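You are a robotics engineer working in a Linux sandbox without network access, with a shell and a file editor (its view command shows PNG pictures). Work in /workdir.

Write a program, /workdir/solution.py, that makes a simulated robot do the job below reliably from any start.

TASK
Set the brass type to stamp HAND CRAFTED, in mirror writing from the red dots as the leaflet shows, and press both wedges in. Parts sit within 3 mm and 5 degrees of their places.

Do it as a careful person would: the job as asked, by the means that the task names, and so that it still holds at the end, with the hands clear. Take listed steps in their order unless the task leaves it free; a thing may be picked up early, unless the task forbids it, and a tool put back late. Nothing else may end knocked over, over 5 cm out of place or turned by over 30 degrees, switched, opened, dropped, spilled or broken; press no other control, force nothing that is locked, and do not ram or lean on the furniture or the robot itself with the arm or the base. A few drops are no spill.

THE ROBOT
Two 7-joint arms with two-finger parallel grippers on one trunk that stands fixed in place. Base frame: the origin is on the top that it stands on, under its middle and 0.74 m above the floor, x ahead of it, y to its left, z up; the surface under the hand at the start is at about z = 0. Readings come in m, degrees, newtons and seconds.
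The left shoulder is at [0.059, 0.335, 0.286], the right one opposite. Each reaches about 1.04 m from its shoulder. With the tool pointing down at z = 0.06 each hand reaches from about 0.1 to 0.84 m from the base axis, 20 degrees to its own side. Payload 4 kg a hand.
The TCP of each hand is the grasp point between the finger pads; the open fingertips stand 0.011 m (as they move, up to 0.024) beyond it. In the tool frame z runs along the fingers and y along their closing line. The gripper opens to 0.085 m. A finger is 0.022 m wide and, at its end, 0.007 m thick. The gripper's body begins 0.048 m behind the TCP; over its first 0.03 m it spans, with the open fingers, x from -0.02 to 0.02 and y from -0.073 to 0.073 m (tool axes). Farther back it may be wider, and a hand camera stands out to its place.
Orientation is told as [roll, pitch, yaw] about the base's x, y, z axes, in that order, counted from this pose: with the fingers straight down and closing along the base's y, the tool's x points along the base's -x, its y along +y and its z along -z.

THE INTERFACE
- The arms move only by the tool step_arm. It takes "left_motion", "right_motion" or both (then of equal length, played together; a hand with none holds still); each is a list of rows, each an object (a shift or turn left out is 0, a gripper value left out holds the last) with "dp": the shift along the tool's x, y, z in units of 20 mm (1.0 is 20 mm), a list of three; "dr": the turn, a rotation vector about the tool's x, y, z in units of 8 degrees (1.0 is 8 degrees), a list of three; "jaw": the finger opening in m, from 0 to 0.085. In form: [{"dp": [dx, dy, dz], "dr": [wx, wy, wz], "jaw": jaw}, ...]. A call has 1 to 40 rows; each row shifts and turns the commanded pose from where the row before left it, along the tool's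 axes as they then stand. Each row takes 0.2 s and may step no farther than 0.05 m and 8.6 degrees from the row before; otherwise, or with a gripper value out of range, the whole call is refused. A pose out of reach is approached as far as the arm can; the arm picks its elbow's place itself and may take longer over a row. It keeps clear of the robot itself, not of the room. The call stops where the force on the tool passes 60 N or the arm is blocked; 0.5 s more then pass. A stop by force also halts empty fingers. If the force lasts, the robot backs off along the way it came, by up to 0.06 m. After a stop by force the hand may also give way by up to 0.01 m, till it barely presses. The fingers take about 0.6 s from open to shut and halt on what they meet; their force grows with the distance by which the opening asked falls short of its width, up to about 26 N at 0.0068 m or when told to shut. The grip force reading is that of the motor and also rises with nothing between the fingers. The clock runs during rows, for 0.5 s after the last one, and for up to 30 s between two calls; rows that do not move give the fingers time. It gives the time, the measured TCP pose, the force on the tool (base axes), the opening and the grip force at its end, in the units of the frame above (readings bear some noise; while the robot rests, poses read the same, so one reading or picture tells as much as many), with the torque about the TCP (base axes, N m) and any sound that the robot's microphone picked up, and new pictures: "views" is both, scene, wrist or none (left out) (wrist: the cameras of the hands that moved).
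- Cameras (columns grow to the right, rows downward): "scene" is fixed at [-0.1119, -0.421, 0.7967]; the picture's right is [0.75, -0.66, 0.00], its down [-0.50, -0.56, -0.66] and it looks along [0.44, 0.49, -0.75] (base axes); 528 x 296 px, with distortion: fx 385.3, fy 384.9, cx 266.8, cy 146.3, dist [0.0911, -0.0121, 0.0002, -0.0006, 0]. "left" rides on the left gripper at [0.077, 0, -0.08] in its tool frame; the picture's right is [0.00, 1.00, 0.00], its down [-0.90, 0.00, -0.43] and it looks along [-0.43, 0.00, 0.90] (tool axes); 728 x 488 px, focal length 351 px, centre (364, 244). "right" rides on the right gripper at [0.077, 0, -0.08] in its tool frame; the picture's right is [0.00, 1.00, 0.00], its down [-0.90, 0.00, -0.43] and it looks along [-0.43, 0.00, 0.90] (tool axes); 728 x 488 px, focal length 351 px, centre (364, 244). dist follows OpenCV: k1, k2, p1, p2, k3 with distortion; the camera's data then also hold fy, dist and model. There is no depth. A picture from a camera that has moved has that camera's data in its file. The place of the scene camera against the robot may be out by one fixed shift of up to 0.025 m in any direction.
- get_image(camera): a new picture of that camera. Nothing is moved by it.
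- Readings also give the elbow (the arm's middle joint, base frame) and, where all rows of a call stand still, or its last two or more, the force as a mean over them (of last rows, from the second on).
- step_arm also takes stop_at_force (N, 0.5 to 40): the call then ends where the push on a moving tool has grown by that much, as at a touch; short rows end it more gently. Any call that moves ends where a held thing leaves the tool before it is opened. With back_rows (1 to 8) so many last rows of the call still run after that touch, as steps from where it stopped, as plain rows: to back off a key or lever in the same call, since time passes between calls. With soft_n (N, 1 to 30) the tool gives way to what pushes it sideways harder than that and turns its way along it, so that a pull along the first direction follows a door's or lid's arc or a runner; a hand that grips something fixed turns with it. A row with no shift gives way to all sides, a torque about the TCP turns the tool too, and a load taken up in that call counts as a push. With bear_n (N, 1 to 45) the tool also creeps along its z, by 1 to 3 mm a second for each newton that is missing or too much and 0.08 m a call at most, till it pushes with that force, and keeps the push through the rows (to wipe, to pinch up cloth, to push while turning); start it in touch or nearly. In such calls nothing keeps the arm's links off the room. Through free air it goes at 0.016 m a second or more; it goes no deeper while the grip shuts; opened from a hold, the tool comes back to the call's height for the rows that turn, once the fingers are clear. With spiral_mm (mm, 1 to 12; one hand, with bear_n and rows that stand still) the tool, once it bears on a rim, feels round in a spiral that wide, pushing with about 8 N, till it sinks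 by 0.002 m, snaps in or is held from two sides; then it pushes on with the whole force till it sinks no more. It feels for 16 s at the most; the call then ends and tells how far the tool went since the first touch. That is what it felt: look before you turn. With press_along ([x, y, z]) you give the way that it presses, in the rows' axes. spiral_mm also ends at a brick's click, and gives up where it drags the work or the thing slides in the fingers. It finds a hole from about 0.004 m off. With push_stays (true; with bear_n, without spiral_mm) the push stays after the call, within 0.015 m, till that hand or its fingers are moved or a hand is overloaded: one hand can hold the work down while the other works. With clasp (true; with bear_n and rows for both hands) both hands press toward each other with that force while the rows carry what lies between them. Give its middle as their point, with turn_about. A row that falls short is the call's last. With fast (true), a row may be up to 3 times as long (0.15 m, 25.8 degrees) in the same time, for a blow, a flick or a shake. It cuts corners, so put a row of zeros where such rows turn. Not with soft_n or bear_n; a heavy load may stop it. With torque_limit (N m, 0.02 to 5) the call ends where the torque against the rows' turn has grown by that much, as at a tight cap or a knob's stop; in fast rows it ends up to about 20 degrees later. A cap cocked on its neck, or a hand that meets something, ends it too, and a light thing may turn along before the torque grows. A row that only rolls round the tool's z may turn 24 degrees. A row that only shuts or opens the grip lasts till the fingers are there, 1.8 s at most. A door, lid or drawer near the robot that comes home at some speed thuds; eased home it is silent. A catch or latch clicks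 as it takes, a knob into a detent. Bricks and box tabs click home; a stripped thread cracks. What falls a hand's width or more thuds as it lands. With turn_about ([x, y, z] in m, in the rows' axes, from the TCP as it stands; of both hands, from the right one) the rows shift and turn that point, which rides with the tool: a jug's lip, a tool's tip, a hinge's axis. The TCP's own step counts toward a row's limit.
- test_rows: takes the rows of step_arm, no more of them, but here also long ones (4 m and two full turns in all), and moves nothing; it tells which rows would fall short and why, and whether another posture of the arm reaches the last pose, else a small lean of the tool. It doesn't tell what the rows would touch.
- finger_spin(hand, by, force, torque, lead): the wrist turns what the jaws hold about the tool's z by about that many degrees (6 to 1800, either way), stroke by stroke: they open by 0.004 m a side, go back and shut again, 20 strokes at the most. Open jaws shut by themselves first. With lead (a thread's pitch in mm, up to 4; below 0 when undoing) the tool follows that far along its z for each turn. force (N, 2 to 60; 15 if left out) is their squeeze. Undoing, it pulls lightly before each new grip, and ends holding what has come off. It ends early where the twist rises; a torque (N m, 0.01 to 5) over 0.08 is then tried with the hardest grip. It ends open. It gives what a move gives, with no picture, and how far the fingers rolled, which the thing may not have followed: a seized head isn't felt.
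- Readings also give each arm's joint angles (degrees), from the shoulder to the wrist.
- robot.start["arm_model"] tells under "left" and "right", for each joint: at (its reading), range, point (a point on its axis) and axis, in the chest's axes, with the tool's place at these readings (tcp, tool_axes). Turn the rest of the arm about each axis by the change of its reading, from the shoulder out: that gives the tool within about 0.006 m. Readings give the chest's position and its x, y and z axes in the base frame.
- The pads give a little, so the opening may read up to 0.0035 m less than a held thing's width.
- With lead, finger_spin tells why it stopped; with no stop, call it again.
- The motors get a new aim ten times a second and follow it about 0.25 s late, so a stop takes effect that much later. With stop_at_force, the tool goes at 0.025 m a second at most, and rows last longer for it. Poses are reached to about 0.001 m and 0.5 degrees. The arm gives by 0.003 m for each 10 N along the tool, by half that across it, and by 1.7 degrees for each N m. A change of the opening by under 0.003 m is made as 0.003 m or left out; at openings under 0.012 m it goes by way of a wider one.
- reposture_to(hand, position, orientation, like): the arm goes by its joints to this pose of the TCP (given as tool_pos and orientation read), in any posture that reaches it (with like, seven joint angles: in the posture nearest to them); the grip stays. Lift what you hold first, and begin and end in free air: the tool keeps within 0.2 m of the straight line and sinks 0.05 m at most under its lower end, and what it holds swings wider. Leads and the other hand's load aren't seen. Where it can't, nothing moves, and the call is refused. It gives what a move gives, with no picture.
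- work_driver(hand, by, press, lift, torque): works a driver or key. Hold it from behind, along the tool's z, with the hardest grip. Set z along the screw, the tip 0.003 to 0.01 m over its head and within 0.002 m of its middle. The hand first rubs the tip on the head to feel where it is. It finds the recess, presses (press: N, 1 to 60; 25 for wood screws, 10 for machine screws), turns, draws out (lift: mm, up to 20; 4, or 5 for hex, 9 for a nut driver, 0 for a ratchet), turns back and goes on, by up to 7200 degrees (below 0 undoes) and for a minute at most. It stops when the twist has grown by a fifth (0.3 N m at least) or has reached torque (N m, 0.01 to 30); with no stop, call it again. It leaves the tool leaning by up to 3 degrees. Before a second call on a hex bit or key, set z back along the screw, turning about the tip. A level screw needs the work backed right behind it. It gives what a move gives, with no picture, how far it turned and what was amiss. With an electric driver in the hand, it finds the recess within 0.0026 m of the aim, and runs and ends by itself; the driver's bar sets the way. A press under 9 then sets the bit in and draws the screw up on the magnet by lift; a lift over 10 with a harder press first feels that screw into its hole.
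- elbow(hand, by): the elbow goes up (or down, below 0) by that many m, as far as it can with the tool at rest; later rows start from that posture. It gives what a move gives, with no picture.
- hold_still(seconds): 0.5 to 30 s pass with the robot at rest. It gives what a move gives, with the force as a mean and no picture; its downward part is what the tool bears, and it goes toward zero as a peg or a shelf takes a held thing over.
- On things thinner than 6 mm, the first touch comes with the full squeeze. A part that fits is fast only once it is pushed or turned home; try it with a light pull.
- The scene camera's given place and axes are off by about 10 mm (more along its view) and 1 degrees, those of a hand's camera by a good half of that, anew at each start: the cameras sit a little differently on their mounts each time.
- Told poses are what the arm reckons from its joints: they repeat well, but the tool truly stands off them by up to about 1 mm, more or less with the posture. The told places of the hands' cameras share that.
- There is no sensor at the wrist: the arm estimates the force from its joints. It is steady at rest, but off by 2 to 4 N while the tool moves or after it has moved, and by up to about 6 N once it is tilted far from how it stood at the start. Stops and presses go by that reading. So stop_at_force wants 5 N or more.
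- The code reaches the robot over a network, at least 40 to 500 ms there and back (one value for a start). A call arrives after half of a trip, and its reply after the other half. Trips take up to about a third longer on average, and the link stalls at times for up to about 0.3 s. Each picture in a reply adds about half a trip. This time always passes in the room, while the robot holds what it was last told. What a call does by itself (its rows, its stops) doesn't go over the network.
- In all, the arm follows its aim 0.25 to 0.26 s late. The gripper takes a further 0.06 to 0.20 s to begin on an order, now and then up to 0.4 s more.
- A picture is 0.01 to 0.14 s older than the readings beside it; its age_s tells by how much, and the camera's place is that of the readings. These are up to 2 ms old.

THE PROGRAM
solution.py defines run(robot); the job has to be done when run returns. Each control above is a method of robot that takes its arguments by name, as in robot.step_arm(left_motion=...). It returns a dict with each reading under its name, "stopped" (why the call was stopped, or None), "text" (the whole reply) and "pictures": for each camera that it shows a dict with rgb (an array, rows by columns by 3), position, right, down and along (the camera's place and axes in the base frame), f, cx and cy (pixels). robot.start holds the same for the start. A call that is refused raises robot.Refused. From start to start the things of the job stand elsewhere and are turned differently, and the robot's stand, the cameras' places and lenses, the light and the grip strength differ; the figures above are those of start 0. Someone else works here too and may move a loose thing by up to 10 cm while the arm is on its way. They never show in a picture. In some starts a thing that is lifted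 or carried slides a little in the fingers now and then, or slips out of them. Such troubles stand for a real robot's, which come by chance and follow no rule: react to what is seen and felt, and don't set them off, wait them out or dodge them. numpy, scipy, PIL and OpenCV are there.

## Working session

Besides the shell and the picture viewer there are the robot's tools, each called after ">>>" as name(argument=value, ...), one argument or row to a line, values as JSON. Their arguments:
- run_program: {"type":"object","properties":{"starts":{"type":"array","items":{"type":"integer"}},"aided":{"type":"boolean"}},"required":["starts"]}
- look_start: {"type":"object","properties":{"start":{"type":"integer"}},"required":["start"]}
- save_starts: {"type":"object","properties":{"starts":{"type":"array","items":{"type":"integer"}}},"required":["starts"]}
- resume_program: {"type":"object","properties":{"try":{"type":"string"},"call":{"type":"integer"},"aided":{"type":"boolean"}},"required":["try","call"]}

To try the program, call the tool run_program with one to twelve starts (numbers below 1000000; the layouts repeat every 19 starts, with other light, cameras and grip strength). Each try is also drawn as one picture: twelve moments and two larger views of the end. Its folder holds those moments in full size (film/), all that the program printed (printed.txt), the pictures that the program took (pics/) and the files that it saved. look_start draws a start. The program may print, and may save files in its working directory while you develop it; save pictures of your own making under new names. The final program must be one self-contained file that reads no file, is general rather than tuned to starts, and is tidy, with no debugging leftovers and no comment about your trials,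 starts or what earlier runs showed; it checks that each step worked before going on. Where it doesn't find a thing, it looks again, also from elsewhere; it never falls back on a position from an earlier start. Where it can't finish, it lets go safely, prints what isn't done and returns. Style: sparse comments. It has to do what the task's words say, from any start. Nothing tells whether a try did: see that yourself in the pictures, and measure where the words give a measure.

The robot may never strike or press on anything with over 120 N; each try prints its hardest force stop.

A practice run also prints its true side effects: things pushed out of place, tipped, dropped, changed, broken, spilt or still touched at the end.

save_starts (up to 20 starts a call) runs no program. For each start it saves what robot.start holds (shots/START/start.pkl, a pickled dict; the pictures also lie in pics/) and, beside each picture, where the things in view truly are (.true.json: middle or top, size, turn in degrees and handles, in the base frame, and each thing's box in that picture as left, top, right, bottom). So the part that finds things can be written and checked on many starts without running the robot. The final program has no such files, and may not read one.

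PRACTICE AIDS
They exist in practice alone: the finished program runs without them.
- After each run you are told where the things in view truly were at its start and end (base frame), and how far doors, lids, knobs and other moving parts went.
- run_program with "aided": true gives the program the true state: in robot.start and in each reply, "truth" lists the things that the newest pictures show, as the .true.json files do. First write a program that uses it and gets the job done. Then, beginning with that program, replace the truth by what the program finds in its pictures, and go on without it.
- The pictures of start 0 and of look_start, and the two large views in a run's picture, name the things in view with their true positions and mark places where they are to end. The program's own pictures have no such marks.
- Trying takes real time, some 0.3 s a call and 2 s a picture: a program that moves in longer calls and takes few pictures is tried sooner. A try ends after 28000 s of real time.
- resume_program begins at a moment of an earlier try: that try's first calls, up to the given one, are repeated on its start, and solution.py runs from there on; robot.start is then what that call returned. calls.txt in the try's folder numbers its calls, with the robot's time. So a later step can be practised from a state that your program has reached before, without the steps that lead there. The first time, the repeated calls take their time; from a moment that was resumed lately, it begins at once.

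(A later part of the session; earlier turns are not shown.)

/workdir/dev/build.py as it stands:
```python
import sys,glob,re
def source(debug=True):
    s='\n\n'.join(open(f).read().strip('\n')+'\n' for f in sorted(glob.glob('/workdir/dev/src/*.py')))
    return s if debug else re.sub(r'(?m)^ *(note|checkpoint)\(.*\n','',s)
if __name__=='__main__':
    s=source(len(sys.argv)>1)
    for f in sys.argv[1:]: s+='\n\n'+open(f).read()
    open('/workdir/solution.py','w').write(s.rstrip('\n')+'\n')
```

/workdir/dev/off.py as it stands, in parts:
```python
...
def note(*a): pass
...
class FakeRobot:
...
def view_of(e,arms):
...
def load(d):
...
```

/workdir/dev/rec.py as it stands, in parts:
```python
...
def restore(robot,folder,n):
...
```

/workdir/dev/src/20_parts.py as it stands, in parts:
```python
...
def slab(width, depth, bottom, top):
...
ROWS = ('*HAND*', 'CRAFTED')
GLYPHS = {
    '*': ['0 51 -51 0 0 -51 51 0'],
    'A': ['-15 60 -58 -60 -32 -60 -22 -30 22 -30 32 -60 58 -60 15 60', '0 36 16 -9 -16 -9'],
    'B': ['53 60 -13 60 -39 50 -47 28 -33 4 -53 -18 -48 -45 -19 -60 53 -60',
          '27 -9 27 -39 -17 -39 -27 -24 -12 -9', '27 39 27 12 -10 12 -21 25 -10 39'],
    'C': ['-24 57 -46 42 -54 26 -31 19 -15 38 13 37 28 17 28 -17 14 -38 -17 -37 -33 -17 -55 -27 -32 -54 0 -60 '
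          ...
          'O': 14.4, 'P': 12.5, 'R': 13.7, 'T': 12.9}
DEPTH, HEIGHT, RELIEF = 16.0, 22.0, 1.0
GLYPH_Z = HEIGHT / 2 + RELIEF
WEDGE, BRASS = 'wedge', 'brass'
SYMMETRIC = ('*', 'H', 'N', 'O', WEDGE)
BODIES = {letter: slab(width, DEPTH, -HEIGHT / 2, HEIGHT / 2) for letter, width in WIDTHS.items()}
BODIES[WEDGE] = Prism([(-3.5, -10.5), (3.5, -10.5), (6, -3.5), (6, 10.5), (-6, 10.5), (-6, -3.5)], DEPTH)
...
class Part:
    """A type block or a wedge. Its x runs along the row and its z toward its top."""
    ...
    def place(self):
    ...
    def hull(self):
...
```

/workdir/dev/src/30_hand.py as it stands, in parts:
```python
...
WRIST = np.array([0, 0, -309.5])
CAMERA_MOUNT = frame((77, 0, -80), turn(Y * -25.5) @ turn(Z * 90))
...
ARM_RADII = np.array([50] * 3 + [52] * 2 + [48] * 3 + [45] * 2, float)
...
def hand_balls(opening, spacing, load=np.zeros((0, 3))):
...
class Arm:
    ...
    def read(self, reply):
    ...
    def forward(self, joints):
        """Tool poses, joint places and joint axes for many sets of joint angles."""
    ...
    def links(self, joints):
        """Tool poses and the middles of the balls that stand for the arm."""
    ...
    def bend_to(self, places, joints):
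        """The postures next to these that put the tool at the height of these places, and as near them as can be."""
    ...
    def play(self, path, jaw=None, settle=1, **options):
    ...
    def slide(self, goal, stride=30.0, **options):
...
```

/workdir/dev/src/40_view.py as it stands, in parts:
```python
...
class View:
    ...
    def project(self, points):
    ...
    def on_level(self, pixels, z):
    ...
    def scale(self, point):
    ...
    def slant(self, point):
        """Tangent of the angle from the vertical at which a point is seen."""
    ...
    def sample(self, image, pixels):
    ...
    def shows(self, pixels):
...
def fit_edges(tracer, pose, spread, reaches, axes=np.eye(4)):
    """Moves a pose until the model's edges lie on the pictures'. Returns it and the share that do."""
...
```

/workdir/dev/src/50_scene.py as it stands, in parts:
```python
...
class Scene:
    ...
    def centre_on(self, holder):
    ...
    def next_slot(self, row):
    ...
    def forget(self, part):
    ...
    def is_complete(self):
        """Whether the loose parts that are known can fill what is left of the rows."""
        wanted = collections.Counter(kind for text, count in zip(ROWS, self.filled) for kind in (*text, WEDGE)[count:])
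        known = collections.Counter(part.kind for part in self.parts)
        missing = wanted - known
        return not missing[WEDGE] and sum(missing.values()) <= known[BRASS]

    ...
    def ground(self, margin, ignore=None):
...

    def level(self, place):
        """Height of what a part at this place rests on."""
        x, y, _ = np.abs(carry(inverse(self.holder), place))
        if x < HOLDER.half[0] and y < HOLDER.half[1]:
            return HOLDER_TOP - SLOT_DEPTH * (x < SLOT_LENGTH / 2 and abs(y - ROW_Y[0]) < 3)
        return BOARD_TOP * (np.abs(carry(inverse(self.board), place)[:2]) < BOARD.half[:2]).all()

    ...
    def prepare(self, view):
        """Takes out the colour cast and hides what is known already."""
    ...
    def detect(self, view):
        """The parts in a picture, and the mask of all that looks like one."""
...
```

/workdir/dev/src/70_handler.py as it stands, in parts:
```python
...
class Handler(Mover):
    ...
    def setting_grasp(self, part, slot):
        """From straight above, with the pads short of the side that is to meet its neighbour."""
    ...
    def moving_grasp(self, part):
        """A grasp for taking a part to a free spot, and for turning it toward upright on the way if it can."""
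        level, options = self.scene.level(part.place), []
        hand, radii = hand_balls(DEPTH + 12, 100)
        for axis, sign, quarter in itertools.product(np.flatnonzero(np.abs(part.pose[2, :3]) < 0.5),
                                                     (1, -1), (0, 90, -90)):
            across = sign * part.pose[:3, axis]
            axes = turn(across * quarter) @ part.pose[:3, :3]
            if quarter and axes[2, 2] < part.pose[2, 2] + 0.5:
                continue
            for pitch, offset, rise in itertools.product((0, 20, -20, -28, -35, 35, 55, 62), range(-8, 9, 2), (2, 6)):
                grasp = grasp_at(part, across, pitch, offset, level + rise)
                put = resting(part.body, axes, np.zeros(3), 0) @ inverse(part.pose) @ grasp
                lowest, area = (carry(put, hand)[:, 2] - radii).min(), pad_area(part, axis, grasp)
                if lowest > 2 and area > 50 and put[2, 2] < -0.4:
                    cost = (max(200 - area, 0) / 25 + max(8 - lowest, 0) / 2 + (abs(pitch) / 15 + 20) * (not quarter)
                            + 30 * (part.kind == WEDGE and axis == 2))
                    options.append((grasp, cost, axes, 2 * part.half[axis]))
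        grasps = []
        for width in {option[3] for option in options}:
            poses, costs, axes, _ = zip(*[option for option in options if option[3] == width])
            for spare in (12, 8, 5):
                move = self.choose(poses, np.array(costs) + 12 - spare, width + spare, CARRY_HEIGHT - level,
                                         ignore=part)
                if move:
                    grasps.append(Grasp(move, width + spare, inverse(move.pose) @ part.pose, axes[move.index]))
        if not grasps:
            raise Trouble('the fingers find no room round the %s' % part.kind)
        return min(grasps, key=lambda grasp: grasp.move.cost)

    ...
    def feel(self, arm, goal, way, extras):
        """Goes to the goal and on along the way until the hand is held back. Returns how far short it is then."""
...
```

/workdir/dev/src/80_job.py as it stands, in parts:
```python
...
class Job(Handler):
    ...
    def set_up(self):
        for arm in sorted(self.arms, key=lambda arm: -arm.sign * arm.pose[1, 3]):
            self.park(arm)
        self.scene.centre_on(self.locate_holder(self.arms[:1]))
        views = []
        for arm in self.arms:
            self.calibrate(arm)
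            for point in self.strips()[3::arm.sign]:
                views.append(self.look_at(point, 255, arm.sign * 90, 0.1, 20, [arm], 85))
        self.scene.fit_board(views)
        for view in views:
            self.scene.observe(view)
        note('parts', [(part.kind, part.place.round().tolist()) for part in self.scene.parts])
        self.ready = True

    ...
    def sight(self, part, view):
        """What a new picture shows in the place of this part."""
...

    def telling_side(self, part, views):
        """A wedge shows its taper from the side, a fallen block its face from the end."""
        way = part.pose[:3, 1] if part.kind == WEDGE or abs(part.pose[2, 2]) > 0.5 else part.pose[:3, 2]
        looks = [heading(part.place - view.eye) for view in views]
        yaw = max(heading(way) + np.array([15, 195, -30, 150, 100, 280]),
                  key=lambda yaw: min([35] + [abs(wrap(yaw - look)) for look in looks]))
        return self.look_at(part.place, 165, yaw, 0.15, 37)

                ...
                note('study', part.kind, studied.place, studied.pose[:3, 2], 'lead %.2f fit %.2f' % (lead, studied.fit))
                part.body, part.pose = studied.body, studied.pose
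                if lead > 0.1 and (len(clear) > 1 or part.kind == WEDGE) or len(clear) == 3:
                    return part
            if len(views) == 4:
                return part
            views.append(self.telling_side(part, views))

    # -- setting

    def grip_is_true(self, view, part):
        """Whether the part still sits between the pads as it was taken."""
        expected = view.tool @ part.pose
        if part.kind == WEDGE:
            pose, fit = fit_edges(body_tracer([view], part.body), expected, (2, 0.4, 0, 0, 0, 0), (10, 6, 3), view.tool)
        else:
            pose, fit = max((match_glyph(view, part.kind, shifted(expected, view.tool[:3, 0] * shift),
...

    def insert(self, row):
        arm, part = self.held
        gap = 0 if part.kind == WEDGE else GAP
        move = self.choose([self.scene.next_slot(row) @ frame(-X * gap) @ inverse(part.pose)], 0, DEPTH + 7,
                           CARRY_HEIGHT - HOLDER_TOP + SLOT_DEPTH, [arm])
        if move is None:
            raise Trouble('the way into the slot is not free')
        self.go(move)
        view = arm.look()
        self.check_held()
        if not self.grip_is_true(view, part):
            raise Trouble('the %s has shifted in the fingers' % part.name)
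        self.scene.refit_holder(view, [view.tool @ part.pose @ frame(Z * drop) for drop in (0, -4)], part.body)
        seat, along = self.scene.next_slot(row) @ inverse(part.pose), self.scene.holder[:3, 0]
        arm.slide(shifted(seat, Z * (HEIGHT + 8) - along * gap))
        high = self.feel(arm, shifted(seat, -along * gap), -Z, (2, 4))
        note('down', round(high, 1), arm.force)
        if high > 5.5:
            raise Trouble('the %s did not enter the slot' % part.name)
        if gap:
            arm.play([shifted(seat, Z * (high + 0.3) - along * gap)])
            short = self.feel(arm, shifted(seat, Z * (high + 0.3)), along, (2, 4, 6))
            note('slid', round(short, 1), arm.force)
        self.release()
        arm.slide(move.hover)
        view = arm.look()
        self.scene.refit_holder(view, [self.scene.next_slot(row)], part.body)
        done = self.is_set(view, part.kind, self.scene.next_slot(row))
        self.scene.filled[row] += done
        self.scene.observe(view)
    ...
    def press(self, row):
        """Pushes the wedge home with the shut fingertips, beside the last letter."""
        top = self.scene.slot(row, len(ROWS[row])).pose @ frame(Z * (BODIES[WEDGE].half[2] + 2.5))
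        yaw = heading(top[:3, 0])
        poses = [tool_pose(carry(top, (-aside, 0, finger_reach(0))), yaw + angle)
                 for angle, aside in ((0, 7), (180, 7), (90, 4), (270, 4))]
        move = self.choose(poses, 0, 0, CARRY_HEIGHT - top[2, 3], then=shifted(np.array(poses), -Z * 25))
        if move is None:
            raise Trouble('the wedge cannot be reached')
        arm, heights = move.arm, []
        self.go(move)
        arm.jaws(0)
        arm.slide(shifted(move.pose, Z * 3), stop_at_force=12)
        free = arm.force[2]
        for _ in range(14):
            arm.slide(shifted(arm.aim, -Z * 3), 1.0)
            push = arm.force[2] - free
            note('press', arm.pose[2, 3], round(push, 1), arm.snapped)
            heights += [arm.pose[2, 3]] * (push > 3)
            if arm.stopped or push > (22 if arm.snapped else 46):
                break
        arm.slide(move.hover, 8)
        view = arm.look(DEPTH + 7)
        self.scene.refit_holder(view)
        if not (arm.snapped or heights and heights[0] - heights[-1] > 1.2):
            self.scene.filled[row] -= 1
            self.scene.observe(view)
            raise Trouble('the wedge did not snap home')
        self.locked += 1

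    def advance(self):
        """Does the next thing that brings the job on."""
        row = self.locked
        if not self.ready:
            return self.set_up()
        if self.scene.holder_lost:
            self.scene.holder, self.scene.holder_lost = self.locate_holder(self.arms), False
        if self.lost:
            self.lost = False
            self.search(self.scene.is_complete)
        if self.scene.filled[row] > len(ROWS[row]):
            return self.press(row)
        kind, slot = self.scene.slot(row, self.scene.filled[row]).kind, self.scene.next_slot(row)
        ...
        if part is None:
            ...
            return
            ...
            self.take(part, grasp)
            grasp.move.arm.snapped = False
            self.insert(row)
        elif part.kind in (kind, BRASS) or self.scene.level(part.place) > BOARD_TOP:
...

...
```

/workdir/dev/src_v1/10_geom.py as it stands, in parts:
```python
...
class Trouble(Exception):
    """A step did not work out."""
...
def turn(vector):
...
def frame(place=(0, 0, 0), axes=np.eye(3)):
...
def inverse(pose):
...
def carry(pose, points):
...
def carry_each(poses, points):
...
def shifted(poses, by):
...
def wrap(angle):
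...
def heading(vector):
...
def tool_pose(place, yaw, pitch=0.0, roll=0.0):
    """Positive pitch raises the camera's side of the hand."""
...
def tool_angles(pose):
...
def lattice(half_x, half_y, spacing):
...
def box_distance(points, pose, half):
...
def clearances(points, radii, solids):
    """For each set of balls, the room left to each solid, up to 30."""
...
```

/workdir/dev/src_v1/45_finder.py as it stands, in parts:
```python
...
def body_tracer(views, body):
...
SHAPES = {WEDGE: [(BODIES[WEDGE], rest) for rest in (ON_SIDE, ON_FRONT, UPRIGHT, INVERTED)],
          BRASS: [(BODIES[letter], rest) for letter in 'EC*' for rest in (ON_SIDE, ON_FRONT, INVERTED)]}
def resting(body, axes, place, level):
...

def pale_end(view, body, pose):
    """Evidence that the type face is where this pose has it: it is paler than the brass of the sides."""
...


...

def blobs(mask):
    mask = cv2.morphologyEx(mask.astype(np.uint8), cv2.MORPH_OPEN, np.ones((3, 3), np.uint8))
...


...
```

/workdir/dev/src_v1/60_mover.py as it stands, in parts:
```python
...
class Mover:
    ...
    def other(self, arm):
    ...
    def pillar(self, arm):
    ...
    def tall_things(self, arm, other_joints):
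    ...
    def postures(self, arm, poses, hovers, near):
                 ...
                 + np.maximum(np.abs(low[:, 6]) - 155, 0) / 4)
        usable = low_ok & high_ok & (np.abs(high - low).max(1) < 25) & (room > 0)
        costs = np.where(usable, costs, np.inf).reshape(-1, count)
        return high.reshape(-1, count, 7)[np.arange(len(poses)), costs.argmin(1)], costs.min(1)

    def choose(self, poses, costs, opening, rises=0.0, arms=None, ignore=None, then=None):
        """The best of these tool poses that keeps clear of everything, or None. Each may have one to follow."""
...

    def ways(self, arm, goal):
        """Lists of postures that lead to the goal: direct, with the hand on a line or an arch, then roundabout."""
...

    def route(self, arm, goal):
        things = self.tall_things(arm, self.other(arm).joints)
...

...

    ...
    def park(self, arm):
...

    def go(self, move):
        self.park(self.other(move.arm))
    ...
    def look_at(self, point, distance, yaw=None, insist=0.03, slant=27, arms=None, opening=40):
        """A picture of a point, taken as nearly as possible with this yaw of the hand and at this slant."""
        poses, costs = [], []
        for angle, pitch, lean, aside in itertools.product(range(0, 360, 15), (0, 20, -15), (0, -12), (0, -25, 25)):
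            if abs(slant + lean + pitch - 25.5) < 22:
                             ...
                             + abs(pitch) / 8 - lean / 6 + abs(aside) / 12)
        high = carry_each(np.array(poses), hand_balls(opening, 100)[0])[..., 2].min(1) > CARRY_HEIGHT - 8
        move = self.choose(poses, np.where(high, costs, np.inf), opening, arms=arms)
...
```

```bash
cd /workdir; python3 - <<'E'
s=open('dev/src/20_parts.py').read()
s=s.replace("DEPTH, HEIGHT, RELIEF = 16.0, 22.0, 1.0\nGLYPH_Z = HEIGHT / 2 + RELIEF\n","DEPTH, HEIGHT, GLYPH_Z, RELIEF = 16.0, 22.0, 11.8, 2.1\n")
s=s.replace("slab(width, DEPTH, -HEIGHT / 2, HEIGHT / 2) for","slab(width, DEPTH, -HEIGHT / 2, GLYPH_Z - RELIEF) for")
open('dev/src/20_parts.py','w').write(s)
s=open('dev/src/45_finder.py').read()
a=s.index("def pale_end"); b=s.index("def blobs")
s=s[:a]+'''def side_faces(view, part):
    """The upright faces in view: their normals and their contrast, which only the type face has."""
    eye = carry(inverse(part.pose), view.eye)
    for axis, sign in itertools.product(np.flatnonzero(np.abs(part.pose[2, :3]) < 0.5), (-1, 1)):
        normal = np.eye(3)[axis] * sign
        if normal @ eye > 0.42 * np.linalg.norm(eye):
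            spots = np.roll(lattice(*np.roll(part.half, -1 - axis)[:2] - 2.9, 1).reshape(-1, 3), axis + 1, 1)
            pixels = view.project(carry(part.pose, spots + normal * part.half))
            if view.shows(pixels).all():
                grey = view.sample(view.grey, pixels)
                plane = np.c_[spots, np.ones(len(spots))]
                even = plane @ np.linalg.lstsq(plane, grey, rcond=None)[0]
                yield part.pose[:3, :3] @ normal, np.abs(grey - even).mean() / grey.mean()


def study(views, part, level):
    """How a wedge or a fallen block lies, from its edges and faces in these pictures. Returns it and its rival."""
    flat = heading(part.pose[:3, np.abs(part.pose[2, :3]).argmin()])
    starts = [Part(part.kind, body, resting(body, turn(Z * (flat + 90 * quarter)) @ rest, part.place, level))
              for (body, rest), quarter in itertools.product(SHAPES[part.kind], range(4))]
    poses, fits = np.zeros((len(views), len(starts), 4, 4)), np.zeros((len(views), len(starts)))
    for i, view in enumerate(views):
        for k, start in enumerate(starts):
            pose = frame(view.on_level(view.project(part.place), start.place[2]), start.pose[:3, :3])
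            poses[i, k], fits[i, k] = fit_edges(body_tracer([view], start.body), pose, (2, 2, 0, 0, 0, 12), (6, 4, 2))
        k = fits[i].argmax()
        for normal, contrast in side_faces(view, Part(part.kind, starts[k].body, poses[i, k])):
            note('face', normal, round(contrast, 2))
            if part.kind == BRASS and not 0.1 < contrast < 0.16:
                fits[i] -= 0.5 * len(views) * ((poses[i, :, :3, 2] @ normal > 0.7) != (contrast > 0.1))
    trials = [Part(part.kind, start.body, frame(poses[:, k, :3, 3].mean(0), poses[fits[:, k].argmax(), k, :3, :3]),
                   fits[:, k].mean(), part.detail) for k, start in enumerate(starts)]
    trials.sort(key=lambda trial: -trial.fit)
    return trials[0], next(trial for trial in trials if trial.pose[:3, 2] @ trials[0].pose[:3, 2] < 0.7)


'''+s[b:]
open('dev/src/45_finder.py','w').write(s)
E
cat > dev/t13.py <<'E'
import sys; sys.path.insert(0,'/workdir/dev')
import off
from off import *
F=[]
def nt(*a):
    if a[0]=='face': F.append(a[1:])
off.note=nt
C={True:[],False:[]}; out=[]
for run in sys.argv[1:]:
    D,arms=load('runs/'+run); sc=Scene(); sc.centre_on(D['holder'])
    for e in D['log'][9:]:
        T=[t for t in e['truth'] if t['tilt']>20 and 'type block' in t['name'] and t['centre'][2]<.03]
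        if not T: continue
        v=view_of(e,arms)
        T=[t for t in T if v.scale(np.array(t['centre'])*1000)>1.8 and v.slant(np.array(t['centre'])*1000)<1.2]
        if not T: continue
        sc.prepare(v); found=sc.detect(v)[0]
        for t in T:
            c=np.array(t['centre'])*1000; z=turn(Z*t['yaw'])@turn(X*t['tilt'])@Z
            near=[p for p in found if np.linalg.norm(p.place-c)<12 and p.kind==BRASS and p.detail]
            if not near: out.append((e['n'],'none')); continue
            F.clear(); b,r=study([v],near[0],sc.level(c))
            ax=abs(b.pose[:3,2]@z)>.9
            print(e['n'],t['name'][7:9],t['tilt'],'err',(b.place-c).round(1),'z',b.pose[:3,2].round(1),'axis',int(ax),'fit %.2f lead %.2f'%(b.fit,b.fit-r.fit),[(int(heading(n)),float(k)) for n,k in F])
print(out)
E
python3 dev/t13.py 015_start2
```

```text
29 n  90 err [-0.4  1.3  0. ] z [-1.  -0.1  0. ] axis 1 fit 0.82 lead 0.34 [(4, 0.03)]
98 n  90 err [-0.2  0.7  0. ] z [-1.  -0.1  0. ] axis 1 fit 0.78 lead 0.26 [(4, 0.03)]
102 n  90 err [1.1 0.3 0. ] z [1.  0.1 0. ] axis 1 fit 0.81 lead 0.02 []
104 n  90 err [0.3 0.7 0. ] z [-1.  -0.1  0. ] axis 1 fit 0.88 lead 0.35 [(2, 0.04)]
106 n  90 err [-0.1  0.9  0. ] z [-1.  -0.1  0. ] axis 1 fit 0.81 lead 0.30 [(3, 0.03)]
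110 n  90 err [0.9 0.3 0. ] z [1.  0.1 0. ] axis 1 fit 0.82 lead 0.00 [(93, 0.02)]
112 n  90 err [0.4 0.5 0. ] z [-1.  -0.1  0. ] axis 1 fit 0.89 lead 0.36 [(3, 0.04)]
114 n  90 err [-0.1  0.6  0. ] z [-1.  -0.1  0. ] axis 1 fit 0.83 lead 0.33 [(3, 0.03)]
120 n  90 err [ 1.5 -0.1  0. ] z [1.  0.1 0. ] axis 1 fit 0.66 lead 0.00 [(94, 0.02)]
123 n  90 err [0.1 0.7 0. ] z [-1.  -0.1  0. ] axis 1 fit 0.87 lead 0.36 [(3, 0.04)]
125 n  90 err [1.4 0.7 0. ] z [1.  0.1 0. ] axis 1 fit 0.64 lead 0.00 []
130 n  90 err [ 1.5 -0.1  0. ] z [1.  0.1 0. ] axis 1 fit 0.65 lead 0.00 []
133 n  90 err [1.1 0.9 0. ] z [1. 0. 0.] axis 1 fit 0.82 lead 0.01 []
153 n  180 err [0.  0.1 0. ] z [ 0. -0. -1.] axis 1 fit 0.87 lead 0.25 [(8, 0.03)]
155 n  180 err [0.6 0.3 0. ] z [-0.  0. -1.] axis 1 fit 0.91 lead 0.48 []
175 n  90 err [0.7 0.2 0. ] z [1.  0.3 0. ] axis 1 fit 0.81 lead 0.20 [(-164, 0.03)]
178 n  90 err [-0.4  0.4  0. ] z [1.  0.3 0. ] axis 1 fit 0.82 lead 0.50 [(15, 0.39)]
192 n  90 err [-1.4 -0.1  0. ] z [-1.  -0.3  0. ] axis 1 fit 0.75 lead 0.01 []
194 n  90 err [-0.4 -0.   0. ] z [1.  0.3 0. ] axis 1 fit 0.79 lead 0.48 [(16, 0.36)]
196 n  90 err [0.2 0.5 0. ] z [1.  0.3 0. ] axis 1 fit 0.72 lead 0.19 [(-163, 0.02)]
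210 n  90 err [-0.3  0.1  0. ] z [-1.   0.1  0. ] axis 1 fit 0.62 lead 0.00 []
213 n  90 err [-0.2  0.4  0. ] z [ 1.  -0.1  0. ] axis 1 fit 0.81 lead 0.00 []
216 n  90 err [ 0.6 -0.5 -0. ] z [ 1.  -0.1  0. ] axis 1 fit 0.74 lead 0.00 []
237 n  180 err [-0.3 -0.1  0. ] z [ 0.  0. -1.] axis 1 fit 0.88 lead 0.22 [(76, 0.01)]
239 n  180 err [-0.4  0.7  0. ] z [-0. -0. -1.] axis 1 fit 0.78 lead 0.24 []
259 n  90 err [ 0.6 -0.1  0. ] z [ 0.2 -1.   0. ] axis 1 fit 0.78 lead 0.02 [(100, 0.04)]
261 n  90 err [ 0.3 -0.2  0. ] z [ 0.2 -1.   0. ] axis 1 fit 0.73 lead 0.00 [(-170, 0.02)]
263 n  90 err [0.2 0.2 0. ] z [ 0.2 -1.   0. ] axis 1 fit 0.76 lead 0.01 []
335  t 90 err [ 1.5 -1.4 -1.8] z [-0.3 -1.   0. ] axis 1 fit 0.68 lead 0.00 [(165, 0.01)]
337  t 90 err [-1.  -1.4  0. ] z [-0.2 -1.   0. ] axis 1 fit 0.79 lead 0.00 [(-14, 0.02)]
339  t 90 err [-0.4 -0.   0. ] z [0.3 1.  0. ] axis 1 fit 0.77 lead 0.21 [(-105, 0.03)]
354  t 90 err [-0.8  0.2  0. ] z [1.  0.2 0. ] axis 1 fit 0.80 lead 0.00 []
356  t 90 err [-0.5  0.2  0. ] z [1.  0.2 0. ] axis 1 fit 0.68 lead 0.17 [(-169, 0.04)]
390  t 90 err [-0.4  2.2  0. ] z [-0.1  1.   0. ] axis 1 fit 0.83 lead 0.02 []
394  t 90 err [0.  1.6 0. ] z [-0.1  1.   0. ] axis 1 fit 0.73 lead 0.00 []
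408  t 90 err [-0.1  0.5  0. ] z [ 0.1 -1.   0. ] axis 1 fit 0.81 lead 0.17 [(97, 0.02)]
410  t 90 err [-0.9  1.8  0. ] z [-0.1  1.   0. ] axis 1 fit 0.79 lead 0.00 []
413  t 90 err [-1.6  0.4  3. ] z [-0. -0. -1.] axis 0 fit 0.65 lead 0.05 []
427  t 90 err [0.3 0.5 0. ] z [ 0.2 -1.   0. ] axis 1 fit 0.62 lead 0.01 []
430  t 90 err [-0.3  0.6  0. ] z [ 0.1 -1.   0. ] axis 1 fit 0.83 lead 0.00 [(8, 0.03)]
432  t 90 err [0.1 1.8 0. ] z [-0.2  1.   0. ] axis 1 fit 0.75 lead 0.02 [(8, 0.03)]
[(27, 'none'), (31, 'none'), (37, 'none'), (39, 'none'), (69, 'none'), (77, 'none'), (80, 'none'), (87, 'none'), (95, 'none'), (100, 'none'), (108, 'none'), (118, 'none'), (128, 'none')]
```

```bash
cd /workdir; sed -i 's/normal @ eye > 0.42 \*/normal @ eye > 0.33 */' dev/src/45_finder.py; python3 dev/t13.py 015_start2 | grep -o "\[([-0-9].*" | tr '\n' ' ' | cut -c1-1200; cat > dev/t8.py <<'E'
import sys,os; sys.path.insert(0,'/workdir/dev')
from off import *
job=restore(FakeRobot(0),'015_start2',104)
part=[p for p in job.scene.parts if p.kind==BRASS][0]; job.doubt=0
g=job.moving_grasp(part); m=g.move; arm=m.arm
print(arm.side,arm.joints,job.other(arm).joints,m.cost,m.joints,m.pose[:3,3],tool_angles(m.pose))
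things=job.tall_things(arm,job.other(arm).joints); low=things+job.pillar(arm)+job.scene.ground(10)
pts,rad=hand_balls(arm.opening,100,arm.load)
for k,st in zip(range(3),job.ways(arm,m.joints)):
    print(np.array(st))
    for a,b in zip([arm.joints]+st,st):
        P,L=arm.links(np.linspace(a,b,10)); c=clearances(carry_each(P,pts),rad,low).min(0); d=clearances(L,ARM_RADII,things).min(0)
        print('   ',c.min().round(),c.argmin(),d.min().round(),d.argmin(),P[:,2,3].round(),len(things))
E
echo; python3 dev/t8.py
```

```text
[(4, 0.03)] [(4, 0.03)] [(93, 0.02)] [(2, 0.04)] [(3, 0.03)] [(93, 0.02)] [(3, 0.04)] [(3, 0.03)] [(94, 0.02)] [(3, 0.04)] [(4, 0.04)] [(94, 0.01)] [(2, 0.05)] [(8, 0.03)] [(-80, 0.02)] [(-164, 0.03)] [(15, 0.39)] [(-163, 0.01)] [(16, 0.36)] [(-163, 0.02)] [(173, 0.04)] [(-6, 0.32)] [(172, 0.01)] [(76, 0.01)] [(-102, 0.02)] [(100, 0.04)] [(-170, 0.02)] [(-79, 0.18)] [(165, 0.01)] [(-14, 0.02)] [(-105, 0.03)] [(10, 0.36)] [(-169, 0.04)] [(-81, 0.27)] [(97, 0.02)] [(97, 0.02)] [(7, 0.01)] [(-172, 0.03)] [(-170, 0.01)] [(8, 0.03)] [(8, 0.03)] [(27, 'none'), (31, 'none'), (37, 'none'), (39, 'none'), (69, 'none'), (77, 'none'), (80, 'none'), (87, 'none'), (95, 'none'), (100, 'none'), (108, 'none'), (118, 'none'), (128, 'none')] 
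Traceback (most recent call last):
  File "/workdir/dev/t8.py", line 5, in <module>
    g=job.moving_grasp(part); m=g.move; arm=m.arm
  File "sol", line 1143, in moving_grasp
off.Trouble: the fingers find no room round the brass
```

```bash
cd /workdir; sed -i 's/not 0.1 < contrast < 0.16/not 0.08 < contrast < 0.13/' dev/src/45_finder.py; sed -i "s/room round the %s' % part.kind/room round the %s' % part.name/" dev/src/70_handler.py; cat > dev/t8.py <<'E'
import sys,os; sys.path.insert(0,'/workdir/dev')
from off import *
job=restore(FakeRobot(0),'015_start2',104)
print([(p.kind,p.place.round().tolist(),round(p.detail,1)) for p in job.scene.parts]); print(job.scene.board[:3,3])
part=min(job.scene.parts,key=lambda p:np.linalg.norm(p.place-(217,-76,8))); job.doubt=0
g=job.moving_grasp(part); m=g.move; arm=m.arm
print(arm.side,arm.joints,job.other(arm).joints,m.cost,m.joints,m.pose[:3,3],tool_angles(m.pose))
things=job.tall_things(arm,job.other(arm).joints); low=things+job.pillar(arm)+job.scene.ground(10)
pts,rad=hand_balls(arm.opening,100,arm.load)
for k,st in zip(range(3),job.ways(arm,m.joints)):
    print(np.array(st))
    for a,b in zip([arm.joints]+st,st):
        P,L=arm.links(np.linspace(a,b,10)); c=clearances(carry_each(P,pts),rad,low).min(0); d=clearances(L,ARM_RADII,things).min(0)
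        print('   ',c.min().round(),c.argmin(),d.min().round(),d.argmin(),P[:,2,3].round(),len(things))
E
python3 dev/t8.py
```

```text
[('D', [304.0, 86.0, 23.0], 1.6), ('B', [340.0, 182.0, 23.0], 1.6), ('C', [373.0, 229.0, 23.0], 1.5), ('F', [213.0, -262.0, 11.0], 1.5), ('*', [390.0, 267.0, 23.0], 1.8), ('D', [303.0, -203.0, 23.0], 2.6), ('R', [450.0, -218.0, 23.0], 2.1), ('T', [444.0, -332.0, 23.0], 1.8), ('O', [340.0, -207.0, 23.0], 1.7), ('P', [339.0, -255.0, 23.0], 1.6), ('wedge', [293.0, -255.0, 18.0], 1.5), ('A', [383.0, 57.0, 23.0], 2.4), ('wedge', [389.0, -238.0, 18.0], 1.4), ('brass', [243.0, 79.0, 8.0], 0), ('E', [294.0, -84.0, 23.0], 3.4), ('brass', [217.0, -76.0, 8.0], 2.2)]
[379.55 -84.97  12.  ]
right [ 43.5  25.8   1.1 128.7 -26.3  34.3 -44.6] [  1.3   8.6   1.8 117.   -0.3  54.3   0.9] 14.180437701280209 [ 139.04   55.89   25.    139.55 -117.27  -38.03   -1.55] [195.47 -77.81  23.1 ] [-176.21   62.      0.  ]
[[ 139.04   55.89   25.    139.55 -117.27  -38.03   -1.55]]
    -50.0 33 -49.0 7 [ 82.  59.  35.  13.  -4. -13.  -9.   8.  40.  85.] 31
[[  60.78   20.51   13.96  138.    -46.03   19.28  -33.84]
 [  86.47   21.17   21.19  138.    -73.36   -2.12  -23.08]
 [ 118.24   36.42   22.84  138.   -103.13  -29.14  -12.32]
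 [ 139.04   55.89   25.    139.55 -117.27  -38.03   -1.55]]
    30.0 0 30.0 0 [82. 82. 82. 82. 82. 83. 83. 84. 85. 86.] 31
    30.0 0 30.0 0 [ 86.  87.  88.  90.  92.  94.  97. 100. 103. 107.] 31
    -22.0 7 -42.0 7 [107. 101.  96.  91.  88.  85.  84.  84.  85.  87.] 31
    -23.0 7 -40.0 7 [87. 83. 80. 78. 77. 76. 77. 79. 82. 85.] 31
[[  59.78   15.39   14.54  138.    -45.12   21.32  -33.84]
 [  86.19   14.62   22.07  138.    -73.74   -2.09  -23.08]
 [ 119.98   31.75   23.9   138.   -105.16  -32.05  -12.32]
 [ 139.04   55.89   25.    139.55 -117.27  -38.03   -1.55]]
    30.0 0 30.0 0 [ 82.  85.  88.  91.  95.  98. 102. 106. 110. 114.] 31
    30.0 0 30.0 0 [114. 117. 120. 123. 127. 131. 135. 140. 144. 148.] 31
    -21.0 7 -37.0 7 [148. 141. 134. 128. 123. 118. 116. 114. 114. 116.] 31
    -22.0 7 -36.0 7 [116. 108. 101.  96.  91.  88.  86.  84.  84.  85.] 31
```

```bash
cd /workdir; grep -hE "^(329|348|384) " runs/015_start2/trace.txt | cut -c1-60; grep -hE "^(127|128) " runs/015_start3/trace.txt | cut -c1-60; python3 - <<'E'
def sub(f,*pairs):
    s=open('dev/src/'+f).read()
    for a,b in zip(pairs[::2],pairs[1::2]):
        assert s.count(a)==1,(f,a,s.count(a)); s=s.replace(a,b)
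    open('dev/src/'+f,'w').write(s)
def between(f,a,b,new):
    s=open('dev/src/'+f).read(); i=s.index(a); j=s.index(b,i) if b else len(s)
    open('dev/src/'+f,'w').write(s[:i]+new+s[j:])
open('dev/ed.py','w').write('''def sub(f,*pairs):
    s=open('/workdir/dev/src/'+f).read()
    for a,b in zip(pairs[::2],pairs[1::2]):
        assert s.count(a)==1,(f,a,s.count(a)); s=s.replace(a,b)
    open('/workdir/dev/src/'+f,'w').write(s)
def between(f,a,b,new):
    s=open('/workdir/dev/src/'+f).read(); i=s.index(a); j=s.index(b,i) if b else len(s)
    open('/workdir/dev/src/'+f,'w').write(s[:i]+new+s[j:])
''')
between('60_mover.py',"    def ways(self","    def route(self",'''    def burden(self, arm, stops):
        """The time that a way takes, and what it would cost if the load fell on the way."""
        total = 0
        for a, b in zip([arm.joints] + stops, stops):
            places = carry_each(arm.forward(np.linspace(a, b, 12))[0], arm.load.mean(0, keepdims=True))[:, 0]
            seconds = 0.7 + np.abs(b - a).max() / 20
            total += seconds * (1 + self.scene.hazard(places).mean())
        return total

    def ways(self, arm, goal):
        """Lists of postures that lead to the goal: direct, with the hand on a set course, then roundabout."""
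        shares = np.linspace(0, 1, max(int(np.abs(goal - arm.joints).max() / 40) + 3, 4))[1:-1, None]
        start, end = arm.forward(np.array([arm.joints, goal]))[0][:, :3, 3]
        aside = turn(Z * heading(end - start)) @ Y
        ways, bulges = [[goal]], (0, 45, -45, 90, -90) if len(arm.load) else (0,)
        for arch, early, late in itertools.product((0, 30, 70, 120), bulges, bulges):
            places = (start + (end - start) * shares + arch * np.sin(np.pi * shares) ** 0.5 * Z
                      + np.interp(shares, np.linspace(0, 1, 4), (0, early, late, 0)) * aside)
            ways.append([*arm.bend_to(places, arm.joints + (goal - arm.joints) * shares), goal])
        yield from sorted(ways, key=lambda stops: self.burden(arm, stops)) if len(arm.load) else ways
        for spread, shares in ((8, [0.5]), (15, [0.5]), (12, [0.15, 0.5, 0.85]), (25, [0.5]), (25, [0.2, 0.5, 0.8])):
            for _ in range(60):
                detour = self.random.normal(0, spread, 7) * (1, 1, 1, 1, 0.5, 0.5, 1)
                yield [arm.joints + (goal - arm.joints) * share + detour for share in shares] + [goal]

''')
sub('60_mover.py',"        usable = low_ok & high_ok & (np.abs(high - low).max(1) < 25) & (room > 0)\n",
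"        in_front = np.repeat(carry_each(poses, WRIST[None])[:, 0, 0] > arm.base[0] + 10, count)\n        usable = low_ok & high_ok & in_front & (np.abs(high - low).max(1) < 25) & (room > 0)\n",
"    def go(self, move):","""    def draw_back(self, arm):
        out = (arm.pose[:3, 3] - arm.base) * (1, 1, 0)
        arm.slide(frame(arm.base + out * min(1, 330 / np.linalg.norm(out)) + Z * 210, arm.pose[:3, :3]))

    def go(self, move):""")
between('60_mover.py',"        for angle, pitch, lean, aside in","        high = carry_each",'''        for angle, pitch, lean, aside, farther in itertools.product(range(0, 360, 15), (0, 20, -15), (0, -12),
                                                                    (0, -25, 25), (1, 1.2)):
            if abs(slant + lean + pitch - 25.5) < 22:
                pose = tool_pose((0, 0, 0), (yaw or 0) + angle, pitch)
                ray = turn(Z * ((yaw or 0) + angle + aside)) @ turn(Y * -(slant + lean)) @ -Z
                poses.append(shifted(pose, point - distance * farther * ray - carry(pose, CAMERA_MOUNT[:3, 3])))
                costs.append(abs(wrap(angle + aside)) * insist * (yaw is not None)
                             + abs(pitch) / 8 - lean / 4 + abs(aside) / 12 + 12 * (farther - 1))
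''')
sub('50_scene.py',"    def level(self, place):",'''    def hazard(self, places):
        """How much harm a part could do by falling from these places; the spare letters must stay as they are."""
        harm = np.maximum(places[:, 2] - 75, 0) / 40
        for k, (pose, half, _) in enumerate(self.ground(0)[2:3 + len(self.parts)]):
            kind = self.parts[k - 1].kind if k else None
            weight = 2 if kind is None else 12 if kind in GLYPHS and kind not in ''.join(ROWS) else 0.7
            away = box_distance(places * (1, 1, 0) + Z * pose[2, 3], pose, half)
            harm += weight * np.clip((42 - away) / 28, 0, 1)
        return harm

    def level(self, place):''',"known = collections.Counter(part.kind for part in self.parts)","known = collections.Counter(part.kind for part in self.parts if part.detail)")
between('80_job.py',"    def telling_side","    # -- setting",'''    def telling_side(self, part, tried):
        """A wedge shows its taper from the side, a fallen block its face from the end."""
        way = part.pose[:3, 1] if part.kind == WEDGE or abs(part.pose[2, 2]) > 0.5 else -part.pose[:3, 2]
        yaw = max(heading(way) + np.array([10, 190, 100, 280, -35, 145]),
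                  key=lambda yaw: min([35] + [abs(wrap(yaw - other)) for other in tried]))
        view = self.look_at(part.place, 165, yaw, 0.12, 37)
        tried += [yaw, heading(part.place - view.eye)]
        return view

    def inspect(self, part, slot):
        """Looks closely at a part. One that is not a readable block is looked at until it is clear how it lies."""
        grasp, tried, views = part.upright and self.setting_grasp(part, slot), [], []
        for attempt in range(5):
            if grasp and not attempt:
                view = self.look_at(part.place, 172, tool_angles(grasp.move.pose)[0], 0.1, arms=[grasp.move.arm])
            else:
                view = self.telling_side(part, tried)
            part = self.sight(part, view)
            if part is None or part.kind in GLYPHS:
                break
            if part.detail:
                views.append(view)
                best, rival = study(views, part, self.scene.level(part.place))
                note('study', part.kind, best.place, best.pose[:3, 2], 'fit %.2f %.2f' % (best.fit, rival.fit))
                part.body, part.pose, part.fit = best.body, best.pose, best.fit
                if best.fit - rival.fit > 0.12:
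                    break
        return part

''')
sub('80_job.py',"""        for arm in sorted(self.arms, key=lambda arm: -arm.sign * arm.pose[1, 3]):
            self.park(arm)
""","""        for step, arm in itertools.product((self.draw_back, self.park), self.arms):
            step(arm)
""","""        arm.slide(shifted(seat, Z * (HEIGHT + 8) - along * gap))
        high = self.feel(arm, shifted(seat, -along * gap), -Z, (2, 4))
        note('down', round(high, 1), arm.force)
        if high > 5.5:
            raise Trouble('the %s did not enter the slot' % part.name)
        if gap:
            arm.play([shifted(seat, Z * (high + 0.3) - along * gap)])
""","""        high = self.enter(arm, shifted(seat, -along * gap))
        if gap:
            arm.play([shifted(seat, Z * (high + 0.3) - along * gap)])
""","    def insert(self, row):",'''    def enter(self, arm, entry):
        """Lowers a part into the slot; if it lands on the rim, it is rubbed across until it drops in."""
        arm.slide(shifted(entry, Z * (HEIGHT + 8)))
        for sweep in (2.5, 4, None):
            high = self.feel(arm, entry, -Z, (2, 4))
            note('down', round(high, 1), arm.force)
            if high < 5.5:
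                return high
            if sweep is None or high > 16:
                raise Trouble('the %s did not enter the slot' % self.held[1].name)
            arm.play([shifted(entry, Z * (high - 2) + self.scene.holder[:3, 1] * sweep * np.sin(phase))
                      for phase in np.linspace(0, 2 * np.pi, 21)])

    def insert(self, row):''',"            heights += [arm.pose[2, 3]] * (push > 3)\n            if arm.stopped or push > (22 if arm.snapped else 46):","            if push > 3:\n                heights.append(arm.pose[2, 3])\n            snapped = any(arm.snapped for arm in self.arms)\n            if arm.stopped or push > (22 if snapped else 46):","if not (arm.snapped or heights","if not (snapped or heights",
"            grasp.move.arm.snapped = False\n","            for arm in self.arms:\n                arm.snapped = False\n")
sub('45_finder.py',"            note('face', normal, round(contrast, 2))\n","")
E
python3 dev/build.py dev/rec.py; python3 dev/t8.py | sed -n 3,12p
cat > dev/t14.py <<'E'
import sys,os; sys.path.insert(0,'/workdir/dev')
from off import *
job=restore(FakeRobot(0),'015_start2',469)
part=[p for p in job.scene.parts if p.kind=='T'][0]
g=job.setting_grasp(part,job.scene.next_slot(1)); arm=g.move.arm; arm.joints=g.move.joints; arm.pose=g.move.hover; job.scene.forget(part); part.pose=g.grip; arm.load=part.hull(); arm.opening=16
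job.other(arm).joints=job.parking[job.other(arm)][1]
m=job.choose([job.scene.next_slot(1)@inverse(part.pose)],0,23,39,[arm])
t=time.time(); st=job.route(arm,m.joints); print(time.time()-t,job.burden(arm,st),job.burden(arm,[m.joints])); print(arm.forward(np.array([arm.joints]+st))[0][:,:3,3]); print([(p.kind,p.place.round().tolist()) for p in job.scene.parts])
E
python3 dev/t14.py
```

```text
329 777.8 repo l [428.1 152.3 100.7] [  0   0 160] q [ 26  3
348 828.8 repo l [435.5 156.9  88.6] [ 5 30 63] q [ -9  44 -
384 914.0 repo l [420.9 -41.   99.7] [  0   0 112] q [45 40 
127 238.8 step r [153.2  24.9  49.3] [   0    0 -106] q [ 74
128 239.9 step r [153.9  25.   99.4] [   0    0 -106] q [ 73
right [ 43.5  25.8   1.1 128.7 -26.3  34.3 -44.6] [  1.3   8.6   1.8 117.   -0.3  54.3   0.9] 24.654832504396534 [ 44.16  29.97   0.   118.9  -17.36  47.96 -26.82] [221.11 -76.11  28.55] [-176.21  -20.      0.  ]
[[ 44.16  29.97   0.   118.9  -17.36  47.96 -26.82]]
    30.0 0 30.0 0 [82. 83. 84. 85. 85. 86. 87. 88. 89. 91.] 31
[[ 43.53  27.04   0.94 125.52 -23.2   38.91 -38.67]
 [ 43.76  28.44   0.56 122.24 -20.21  43.48 -32.74]
 [ 44.16  29.97   0.   118.9  -17.36  47.96 -26.82]]
    30.0 0 30.0 0 [82. 83. 83. 83. 83. 84. 84. 84. 85. 85.] 31
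    30.0 0 30.0 0 [85. 85. 86. 86. 86. 86. 87. 87. 87. 88.] 31
    30.0 0 30.0 0 [88. 88. 88. 89. 89. 89. 90. 90. 90. 91.] 31
[[ 42.87  21.82   0.95 126.06 -22.97  41.37 -38.67]
0.3097035884857178 13.562039740615864 13.562039740615864
[[ 445.02 -337.82   99.25]
 [ 357.96 -124.37   99.25]]
[('P', [341.0, -256.0, 23.0]), ('F', [213.0, -262.0, 11.0]), ('wedge', [391.0, -236.0, 18.0]), ('wedge', [295.0, -255.0, 18.0]), ('D', [304.0, 86.0, 23.0]), ('B', [340.0, 182.0, 23.0]), ('C', [372.0, 229.0, 23.0]), ('A', [383.0, 56.0, 23.0]), ('O', [340.0, -205.0, 23.0]), ('R', [450.0, -218.0, 23.0]), ('E', [293.0, -83.0, 23.0])]
```

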